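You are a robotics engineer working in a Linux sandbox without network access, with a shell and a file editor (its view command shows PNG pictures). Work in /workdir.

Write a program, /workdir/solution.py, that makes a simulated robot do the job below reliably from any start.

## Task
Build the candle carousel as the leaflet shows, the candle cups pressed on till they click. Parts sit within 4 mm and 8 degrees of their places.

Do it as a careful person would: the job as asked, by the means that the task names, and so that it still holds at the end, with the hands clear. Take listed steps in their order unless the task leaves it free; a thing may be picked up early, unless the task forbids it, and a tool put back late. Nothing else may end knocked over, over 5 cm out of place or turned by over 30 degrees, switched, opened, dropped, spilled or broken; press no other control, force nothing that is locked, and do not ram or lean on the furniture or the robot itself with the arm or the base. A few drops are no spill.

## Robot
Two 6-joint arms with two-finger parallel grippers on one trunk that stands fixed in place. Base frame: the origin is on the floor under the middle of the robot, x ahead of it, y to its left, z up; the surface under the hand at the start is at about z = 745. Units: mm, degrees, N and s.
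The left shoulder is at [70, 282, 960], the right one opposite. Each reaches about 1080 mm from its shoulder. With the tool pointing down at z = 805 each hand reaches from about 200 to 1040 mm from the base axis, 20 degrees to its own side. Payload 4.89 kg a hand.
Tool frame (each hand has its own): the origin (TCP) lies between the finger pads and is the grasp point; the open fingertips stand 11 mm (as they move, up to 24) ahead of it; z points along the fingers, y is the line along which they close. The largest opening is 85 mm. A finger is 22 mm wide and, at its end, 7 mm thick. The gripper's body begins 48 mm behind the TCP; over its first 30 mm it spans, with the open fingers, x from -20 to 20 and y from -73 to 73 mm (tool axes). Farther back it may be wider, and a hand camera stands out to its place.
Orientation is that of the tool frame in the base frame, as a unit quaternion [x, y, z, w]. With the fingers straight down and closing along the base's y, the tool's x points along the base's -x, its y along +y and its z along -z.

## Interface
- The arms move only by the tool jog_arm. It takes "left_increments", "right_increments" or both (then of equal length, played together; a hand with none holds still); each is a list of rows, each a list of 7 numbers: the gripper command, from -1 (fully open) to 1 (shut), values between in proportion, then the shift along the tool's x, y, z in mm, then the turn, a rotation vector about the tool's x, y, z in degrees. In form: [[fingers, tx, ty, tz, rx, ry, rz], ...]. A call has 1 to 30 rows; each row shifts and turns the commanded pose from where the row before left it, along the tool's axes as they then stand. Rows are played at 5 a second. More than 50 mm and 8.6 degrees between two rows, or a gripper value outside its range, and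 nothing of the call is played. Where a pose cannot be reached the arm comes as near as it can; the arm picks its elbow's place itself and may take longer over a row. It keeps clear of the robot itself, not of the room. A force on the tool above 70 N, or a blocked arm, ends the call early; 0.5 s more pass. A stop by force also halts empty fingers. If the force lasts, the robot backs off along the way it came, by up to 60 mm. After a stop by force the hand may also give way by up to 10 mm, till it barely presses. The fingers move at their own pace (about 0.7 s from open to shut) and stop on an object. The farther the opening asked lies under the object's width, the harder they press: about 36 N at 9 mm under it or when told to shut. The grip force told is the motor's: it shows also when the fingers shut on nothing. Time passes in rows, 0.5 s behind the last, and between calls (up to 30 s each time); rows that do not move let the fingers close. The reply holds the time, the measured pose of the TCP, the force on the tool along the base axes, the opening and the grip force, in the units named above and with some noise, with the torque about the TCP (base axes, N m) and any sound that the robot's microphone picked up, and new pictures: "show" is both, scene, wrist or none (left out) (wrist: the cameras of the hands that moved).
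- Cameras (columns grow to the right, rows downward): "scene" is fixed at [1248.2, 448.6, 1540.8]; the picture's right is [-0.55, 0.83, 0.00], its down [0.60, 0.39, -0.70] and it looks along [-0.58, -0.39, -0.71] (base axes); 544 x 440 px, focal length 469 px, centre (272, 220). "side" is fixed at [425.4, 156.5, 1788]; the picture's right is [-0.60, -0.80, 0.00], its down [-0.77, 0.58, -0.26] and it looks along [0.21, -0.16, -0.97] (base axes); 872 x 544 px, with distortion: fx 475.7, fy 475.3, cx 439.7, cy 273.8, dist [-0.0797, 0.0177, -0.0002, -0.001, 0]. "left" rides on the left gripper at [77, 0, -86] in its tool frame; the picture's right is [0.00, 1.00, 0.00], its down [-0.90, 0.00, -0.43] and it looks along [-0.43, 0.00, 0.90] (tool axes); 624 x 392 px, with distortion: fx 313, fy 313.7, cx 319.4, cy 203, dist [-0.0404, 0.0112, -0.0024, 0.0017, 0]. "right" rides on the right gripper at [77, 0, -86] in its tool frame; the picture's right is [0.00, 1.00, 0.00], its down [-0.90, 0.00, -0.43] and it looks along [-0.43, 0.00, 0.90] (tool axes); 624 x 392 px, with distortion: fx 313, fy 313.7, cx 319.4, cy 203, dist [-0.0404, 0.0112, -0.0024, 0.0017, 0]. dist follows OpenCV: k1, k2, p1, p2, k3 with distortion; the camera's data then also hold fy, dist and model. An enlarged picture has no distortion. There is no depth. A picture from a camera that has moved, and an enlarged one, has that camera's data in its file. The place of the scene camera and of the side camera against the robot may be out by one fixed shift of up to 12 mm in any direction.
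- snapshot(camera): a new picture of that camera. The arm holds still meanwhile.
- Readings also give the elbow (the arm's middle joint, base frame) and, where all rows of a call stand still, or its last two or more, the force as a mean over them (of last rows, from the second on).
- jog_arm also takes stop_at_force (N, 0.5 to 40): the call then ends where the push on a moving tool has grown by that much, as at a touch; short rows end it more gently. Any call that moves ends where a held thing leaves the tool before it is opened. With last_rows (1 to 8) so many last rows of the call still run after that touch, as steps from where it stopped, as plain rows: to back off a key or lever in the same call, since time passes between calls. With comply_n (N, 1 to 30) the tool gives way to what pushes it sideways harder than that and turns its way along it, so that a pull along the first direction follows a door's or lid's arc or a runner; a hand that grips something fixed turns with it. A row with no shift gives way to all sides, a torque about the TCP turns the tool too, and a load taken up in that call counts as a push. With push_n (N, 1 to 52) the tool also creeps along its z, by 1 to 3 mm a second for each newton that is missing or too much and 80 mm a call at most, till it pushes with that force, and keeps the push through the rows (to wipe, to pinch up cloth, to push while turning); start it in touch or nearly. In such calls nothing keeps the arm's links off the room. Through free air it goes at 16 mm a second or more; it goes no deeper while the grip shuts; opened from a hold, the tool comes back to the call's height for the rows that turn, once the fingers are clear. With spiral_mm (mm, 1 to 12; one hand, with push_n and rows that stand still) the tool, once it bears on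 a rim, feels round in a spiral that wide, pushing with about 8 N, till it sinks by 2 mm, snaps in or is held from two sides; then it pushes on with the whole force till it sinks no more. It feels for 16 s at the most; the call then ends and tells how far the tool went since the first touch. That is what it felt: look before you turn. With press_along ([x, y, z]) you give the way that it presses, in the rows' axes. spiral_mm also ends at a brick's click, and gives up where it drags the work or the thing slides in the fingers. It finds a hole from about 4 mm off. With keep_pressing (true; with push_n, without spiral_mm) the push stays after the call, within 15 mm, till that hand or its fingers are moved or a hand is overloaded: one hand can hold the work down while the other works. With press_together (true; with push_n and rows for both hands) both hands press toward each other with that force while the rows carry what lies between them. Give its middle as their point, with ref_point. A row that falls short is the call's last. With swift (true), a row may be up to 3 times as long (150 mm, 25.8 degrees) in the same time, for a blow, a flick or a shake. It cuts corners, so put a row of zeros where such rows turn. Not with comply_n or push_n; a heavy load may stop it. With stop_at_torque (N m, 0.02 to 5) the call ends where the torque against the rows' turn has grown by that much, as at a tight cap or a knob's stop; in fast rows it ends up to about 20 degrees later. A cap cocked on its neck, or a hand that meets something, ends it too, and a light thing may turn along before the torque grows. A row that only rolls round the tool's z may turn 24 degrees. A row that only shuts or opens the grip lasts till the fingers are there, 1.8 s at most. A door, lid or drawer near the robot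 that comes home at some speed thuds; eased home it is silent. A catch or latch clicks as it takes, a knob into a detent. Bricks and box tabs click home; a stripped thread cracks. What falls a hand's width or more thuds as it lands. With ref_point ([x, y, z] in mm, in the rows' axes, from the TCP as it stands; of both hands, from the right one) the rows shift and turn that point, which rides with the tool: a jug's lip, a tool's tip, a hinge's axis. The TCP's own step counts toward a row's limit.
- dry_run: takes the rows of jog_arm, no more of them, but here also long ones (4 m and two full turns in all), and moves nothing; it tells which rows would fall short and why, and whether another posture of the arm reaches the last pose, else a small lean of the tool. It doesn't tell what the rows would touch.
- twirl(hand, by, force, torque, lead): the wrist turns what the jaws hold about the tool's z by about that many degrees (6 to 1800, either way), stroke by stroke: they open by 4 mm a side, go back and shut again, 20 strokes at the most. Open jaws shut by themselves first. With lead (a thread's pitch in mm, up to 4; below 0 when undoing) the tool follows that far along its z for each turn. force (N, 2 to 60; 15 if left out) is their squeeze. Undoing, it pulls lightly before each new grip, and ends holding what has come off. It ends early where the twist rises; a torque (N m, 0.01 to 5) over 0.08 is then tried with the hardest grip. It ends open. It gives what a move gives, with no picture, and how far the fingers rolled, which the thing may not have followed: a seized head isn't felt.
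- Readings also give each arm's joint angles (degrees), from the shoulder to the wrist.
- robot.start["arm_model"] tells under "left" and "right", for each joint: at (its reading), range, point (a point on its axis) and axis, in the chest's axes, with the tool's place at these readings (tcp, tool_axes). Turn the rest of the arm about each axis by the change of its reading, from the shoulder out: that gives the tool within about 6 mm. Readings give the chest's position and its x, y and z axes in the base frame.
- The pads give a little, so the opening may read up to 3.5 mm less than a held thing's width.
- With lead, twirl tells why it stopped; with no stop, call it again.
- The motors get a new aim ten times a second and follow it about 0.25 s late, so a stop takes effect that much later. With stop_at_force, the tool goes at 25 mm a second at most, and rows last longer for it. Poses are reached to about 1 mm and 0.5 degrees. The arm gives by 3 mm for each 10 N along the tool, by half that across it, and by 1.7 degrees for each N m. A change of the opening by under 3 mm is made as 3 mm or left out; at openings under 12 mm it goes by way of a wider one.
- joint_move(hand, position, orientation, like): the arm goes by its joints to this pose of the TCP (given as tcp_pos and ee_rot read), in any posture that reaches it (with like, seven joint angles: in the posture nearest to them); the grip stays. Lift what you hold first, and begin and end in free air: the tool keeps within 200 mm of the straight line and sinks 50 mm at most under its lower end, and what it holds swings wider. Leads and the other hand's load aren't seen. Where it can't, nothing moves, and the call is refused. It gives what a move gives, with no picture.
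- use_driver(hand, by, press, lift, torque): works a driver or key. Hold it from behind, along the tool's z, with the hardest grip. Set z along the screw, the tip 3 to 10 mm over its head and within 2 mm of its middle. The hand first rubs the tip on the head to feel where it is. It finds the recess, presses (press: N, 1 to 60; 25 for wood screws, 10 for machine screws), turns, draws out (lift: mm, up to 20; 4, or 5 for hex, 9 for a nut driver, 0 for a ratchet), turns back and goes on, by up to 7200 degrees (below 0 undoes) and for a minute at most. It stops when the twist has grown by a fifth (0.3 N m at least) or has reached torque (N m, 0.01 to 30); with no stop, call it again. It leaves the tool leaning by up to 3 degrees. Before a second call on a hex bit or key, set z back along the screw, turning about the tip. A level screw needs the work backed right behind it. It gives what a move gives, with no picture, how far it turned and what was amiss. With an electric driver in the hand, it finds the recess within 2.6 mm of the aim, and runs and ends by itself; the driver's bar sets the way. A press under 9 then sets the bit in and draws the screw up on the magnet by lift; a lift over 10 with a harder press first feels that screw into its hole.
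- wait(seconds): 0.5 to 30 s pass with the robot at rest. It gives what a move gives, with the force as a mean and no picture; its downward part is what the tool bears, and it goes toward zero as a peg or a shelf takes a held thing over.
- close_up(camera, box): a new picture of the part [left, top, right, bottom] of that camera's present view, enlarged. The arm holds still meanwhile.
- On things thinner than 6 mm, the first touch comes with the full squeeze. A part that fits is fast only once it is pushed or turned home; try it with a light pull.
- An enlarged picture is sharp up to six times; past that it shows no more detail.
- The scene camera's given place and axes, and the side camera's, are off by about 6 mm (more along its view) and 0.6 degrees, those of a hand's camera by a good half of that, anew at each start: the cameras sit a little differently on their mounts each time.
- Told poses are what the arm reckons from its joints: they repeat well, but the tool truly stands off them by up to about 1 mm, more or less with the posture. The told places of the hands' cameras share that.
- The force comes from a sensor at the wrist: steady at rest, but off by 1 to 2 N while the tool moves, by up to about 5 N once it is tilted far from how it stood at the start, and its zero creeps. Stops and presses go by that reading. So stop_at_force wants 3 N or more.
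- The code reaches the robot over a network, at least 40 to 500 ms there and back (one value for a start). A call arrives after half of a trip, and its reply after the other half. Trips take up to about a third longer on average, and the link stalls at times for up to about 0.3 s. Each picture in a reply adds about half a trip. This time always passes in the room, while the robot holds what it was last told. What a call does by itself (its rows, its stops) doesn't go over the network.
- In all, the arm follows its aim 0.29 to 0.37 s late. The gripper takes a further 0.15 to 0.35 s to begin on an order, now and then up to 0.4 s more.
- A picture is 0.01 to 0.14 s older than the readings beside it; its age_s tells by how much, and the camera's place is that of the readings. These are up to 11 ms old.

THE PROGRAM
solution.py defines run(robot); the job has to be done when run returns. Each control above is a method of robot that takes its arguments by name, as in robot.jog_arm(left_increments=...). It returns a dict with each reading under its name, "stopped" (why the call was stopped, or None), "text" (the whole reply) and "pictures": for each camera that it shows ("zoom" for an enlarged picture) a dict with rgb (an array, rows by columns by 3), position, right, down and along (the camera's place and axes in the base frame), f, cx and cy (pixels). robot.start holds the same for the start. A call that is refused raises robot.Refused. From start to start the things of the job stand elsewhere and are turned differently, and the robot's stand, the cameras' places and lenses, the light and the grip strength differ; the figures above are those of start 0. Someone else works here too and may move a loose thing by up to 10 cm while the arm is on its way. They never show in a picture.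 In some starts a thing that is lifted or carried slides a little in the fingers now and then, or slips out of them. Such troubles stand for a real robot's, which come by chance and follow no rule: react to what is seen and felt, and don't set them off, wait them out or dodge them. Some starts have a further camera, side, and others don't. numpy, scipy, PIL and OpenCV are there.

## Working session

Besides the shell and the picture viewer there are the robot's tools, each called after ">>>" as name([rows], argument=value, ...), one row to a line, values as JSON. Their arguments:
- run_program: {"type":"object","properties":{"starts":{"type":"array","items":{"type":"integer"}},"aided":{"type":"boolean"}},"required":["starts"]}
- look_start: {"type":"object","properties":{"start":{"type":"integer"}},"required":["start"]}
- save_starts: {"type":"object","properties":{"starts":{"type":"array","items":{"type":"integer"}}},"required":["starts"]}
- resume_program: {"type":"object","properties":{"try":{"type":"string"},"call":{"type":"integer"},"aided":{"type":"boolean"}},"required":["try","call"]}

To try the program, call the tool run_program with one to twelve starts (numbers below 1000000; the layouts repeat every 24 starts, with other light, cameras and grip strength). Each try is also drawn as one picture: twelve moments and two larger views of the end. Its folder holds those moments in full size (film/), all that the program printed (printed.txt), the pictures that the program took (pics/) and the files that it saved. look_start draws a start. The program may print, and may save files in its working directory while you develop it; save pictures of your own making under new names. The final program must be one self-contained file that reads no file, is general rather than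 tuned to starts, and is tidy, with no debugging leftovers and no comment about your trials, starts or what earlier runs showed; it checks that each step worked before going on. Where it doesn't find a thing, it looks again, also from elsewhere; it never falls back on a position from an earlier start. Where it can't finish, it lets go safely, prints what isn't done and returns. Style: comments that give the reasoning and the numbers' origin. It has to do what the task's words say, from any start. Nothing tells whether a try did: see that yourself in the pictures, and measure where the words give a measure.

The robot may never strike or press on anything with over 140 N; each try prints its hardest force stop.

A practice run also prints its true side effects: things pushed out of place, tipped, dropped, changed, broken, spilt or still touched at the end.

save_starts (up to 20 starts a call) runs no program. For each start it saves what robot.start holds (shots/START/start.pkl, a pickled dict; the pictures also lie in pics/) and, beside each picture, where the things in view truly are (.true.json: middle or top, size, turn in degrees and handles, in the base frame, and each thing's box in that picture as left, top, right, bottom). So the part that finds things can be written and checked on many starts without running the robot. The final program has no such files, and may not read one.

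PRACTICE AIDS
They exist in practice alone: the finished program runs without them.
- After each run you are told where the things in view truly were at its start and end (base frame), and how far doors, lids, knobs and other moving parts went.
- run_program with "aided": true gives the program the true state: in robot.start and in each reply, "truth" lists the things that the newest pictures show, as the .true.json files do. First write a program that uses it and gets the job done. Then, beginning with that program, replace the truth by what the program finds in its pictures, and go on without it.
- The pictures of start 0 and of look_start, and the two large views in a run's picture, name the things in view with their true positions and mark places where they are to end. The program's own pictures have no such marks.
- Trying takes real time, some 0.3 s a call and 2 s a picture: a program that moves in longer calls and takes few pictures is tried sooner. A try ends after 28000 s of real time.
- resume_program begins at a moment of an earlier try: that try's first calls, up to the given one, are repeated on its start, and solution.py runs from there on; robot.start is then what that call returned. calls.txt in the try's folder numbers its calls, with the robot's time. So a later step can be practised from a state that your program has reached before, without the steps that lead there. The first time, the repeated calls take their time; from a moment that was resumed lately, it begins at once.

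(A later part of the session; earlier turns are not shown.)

View /workdir/tmp/end041.png

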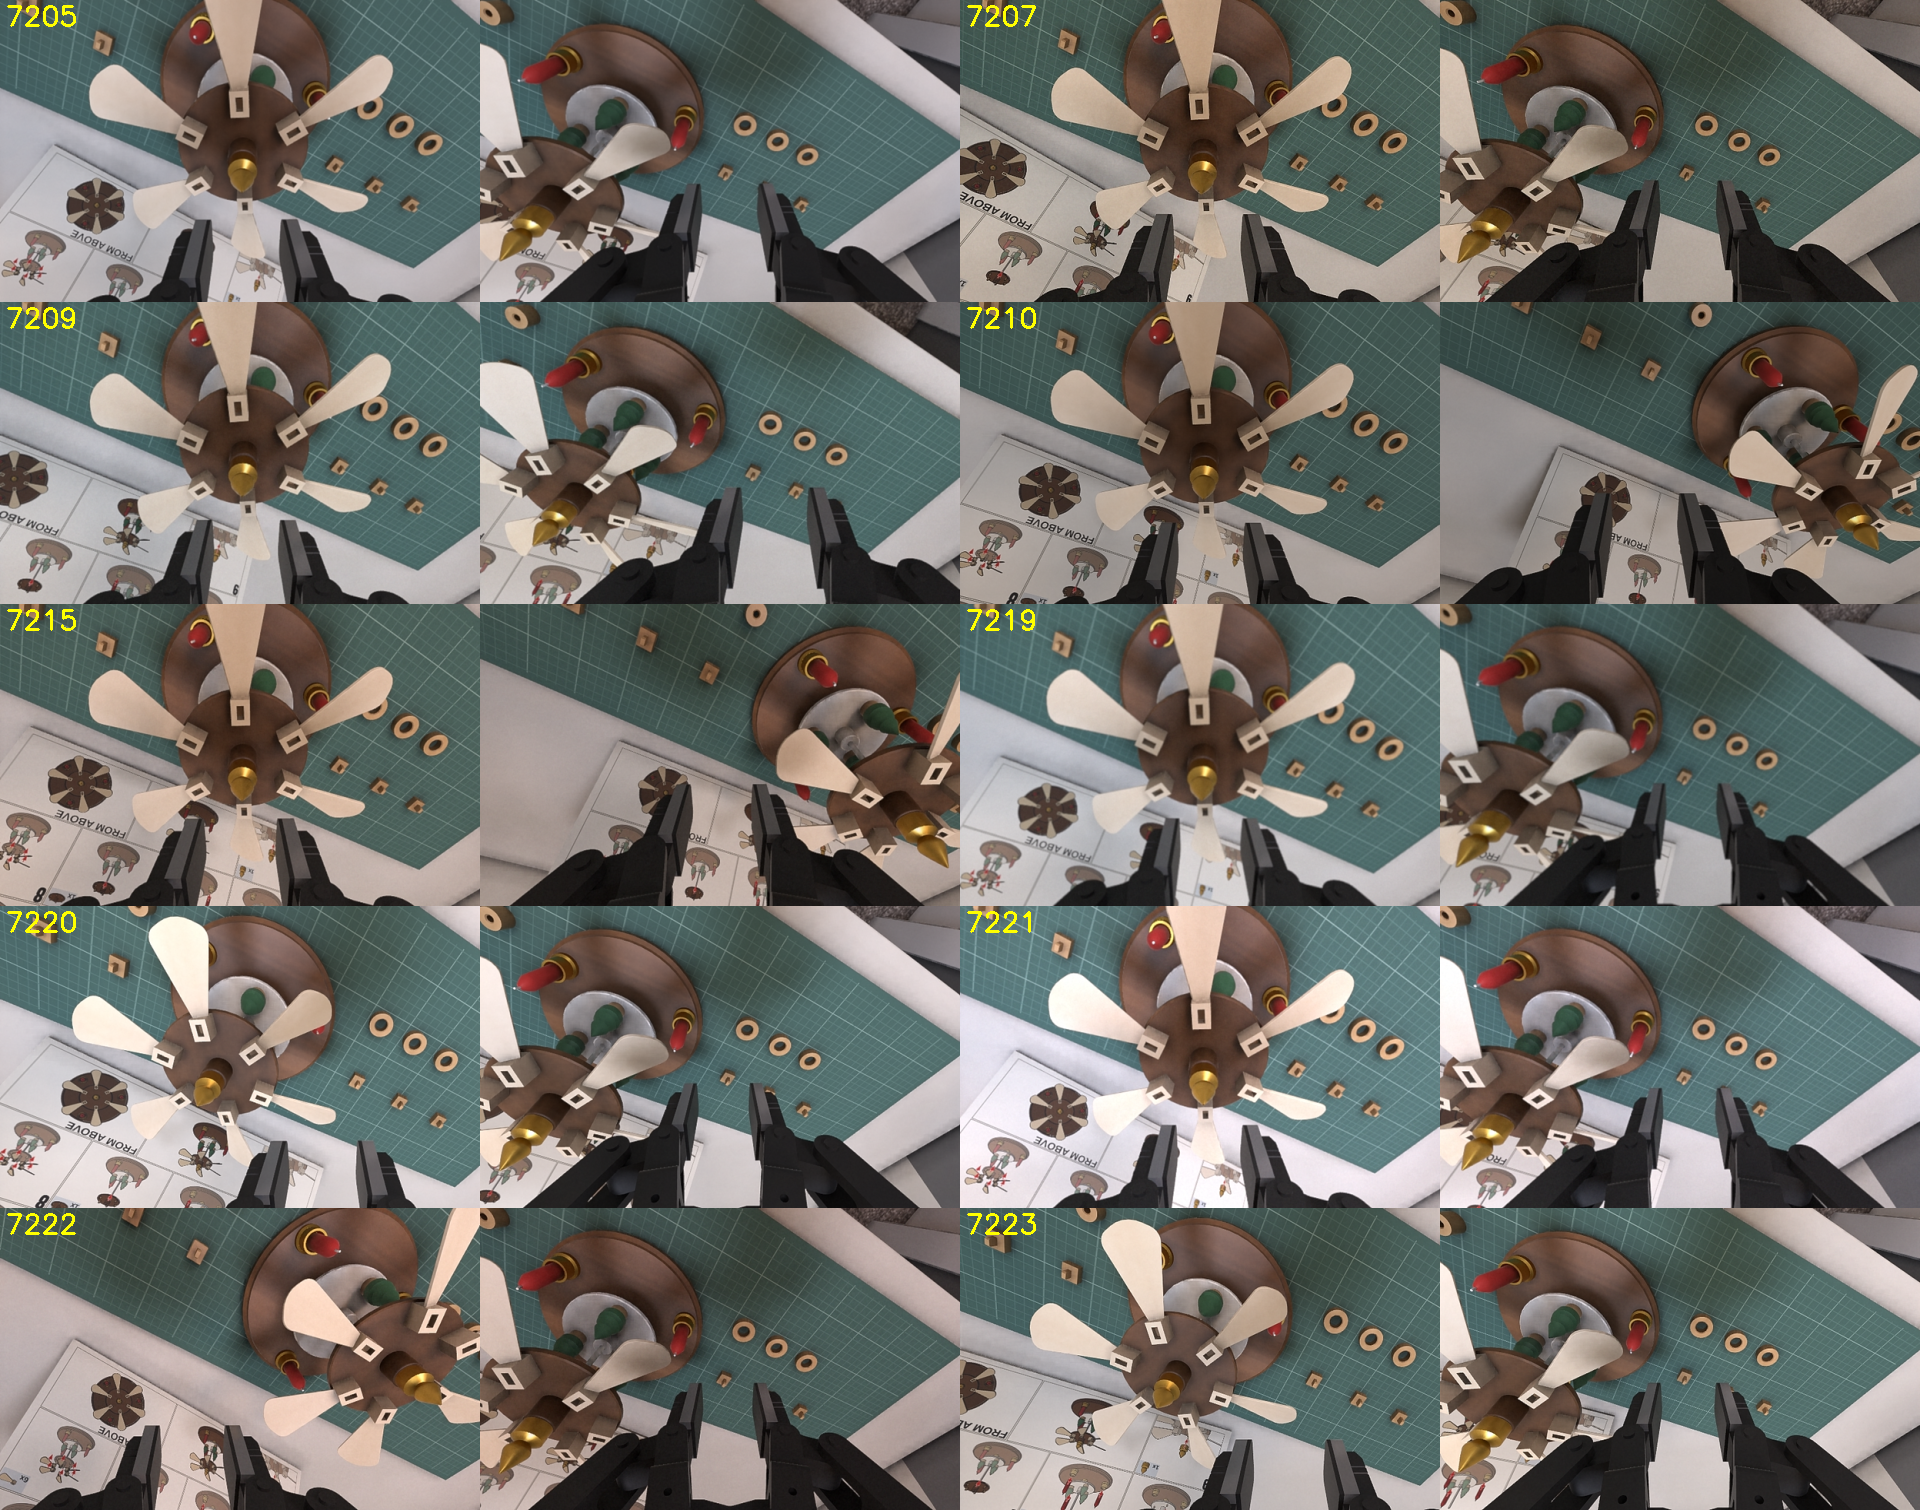

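```bash
cd /workdir && md5sum solution.py tmp/final_040.py && python3 -m py_compile solution.py && echo compiled && wc -l solution.py && grep -nE "open\(|pickle|truth|\.true\.json|imwrite" solution.py | head
```

```text
4270c582bc39f1c01e8f6b3ec8775083  solution.py
4270c582bc39f1c01e8f6b3ec8775083  tmp/final_040.py
compiled
2587 solution.py
```

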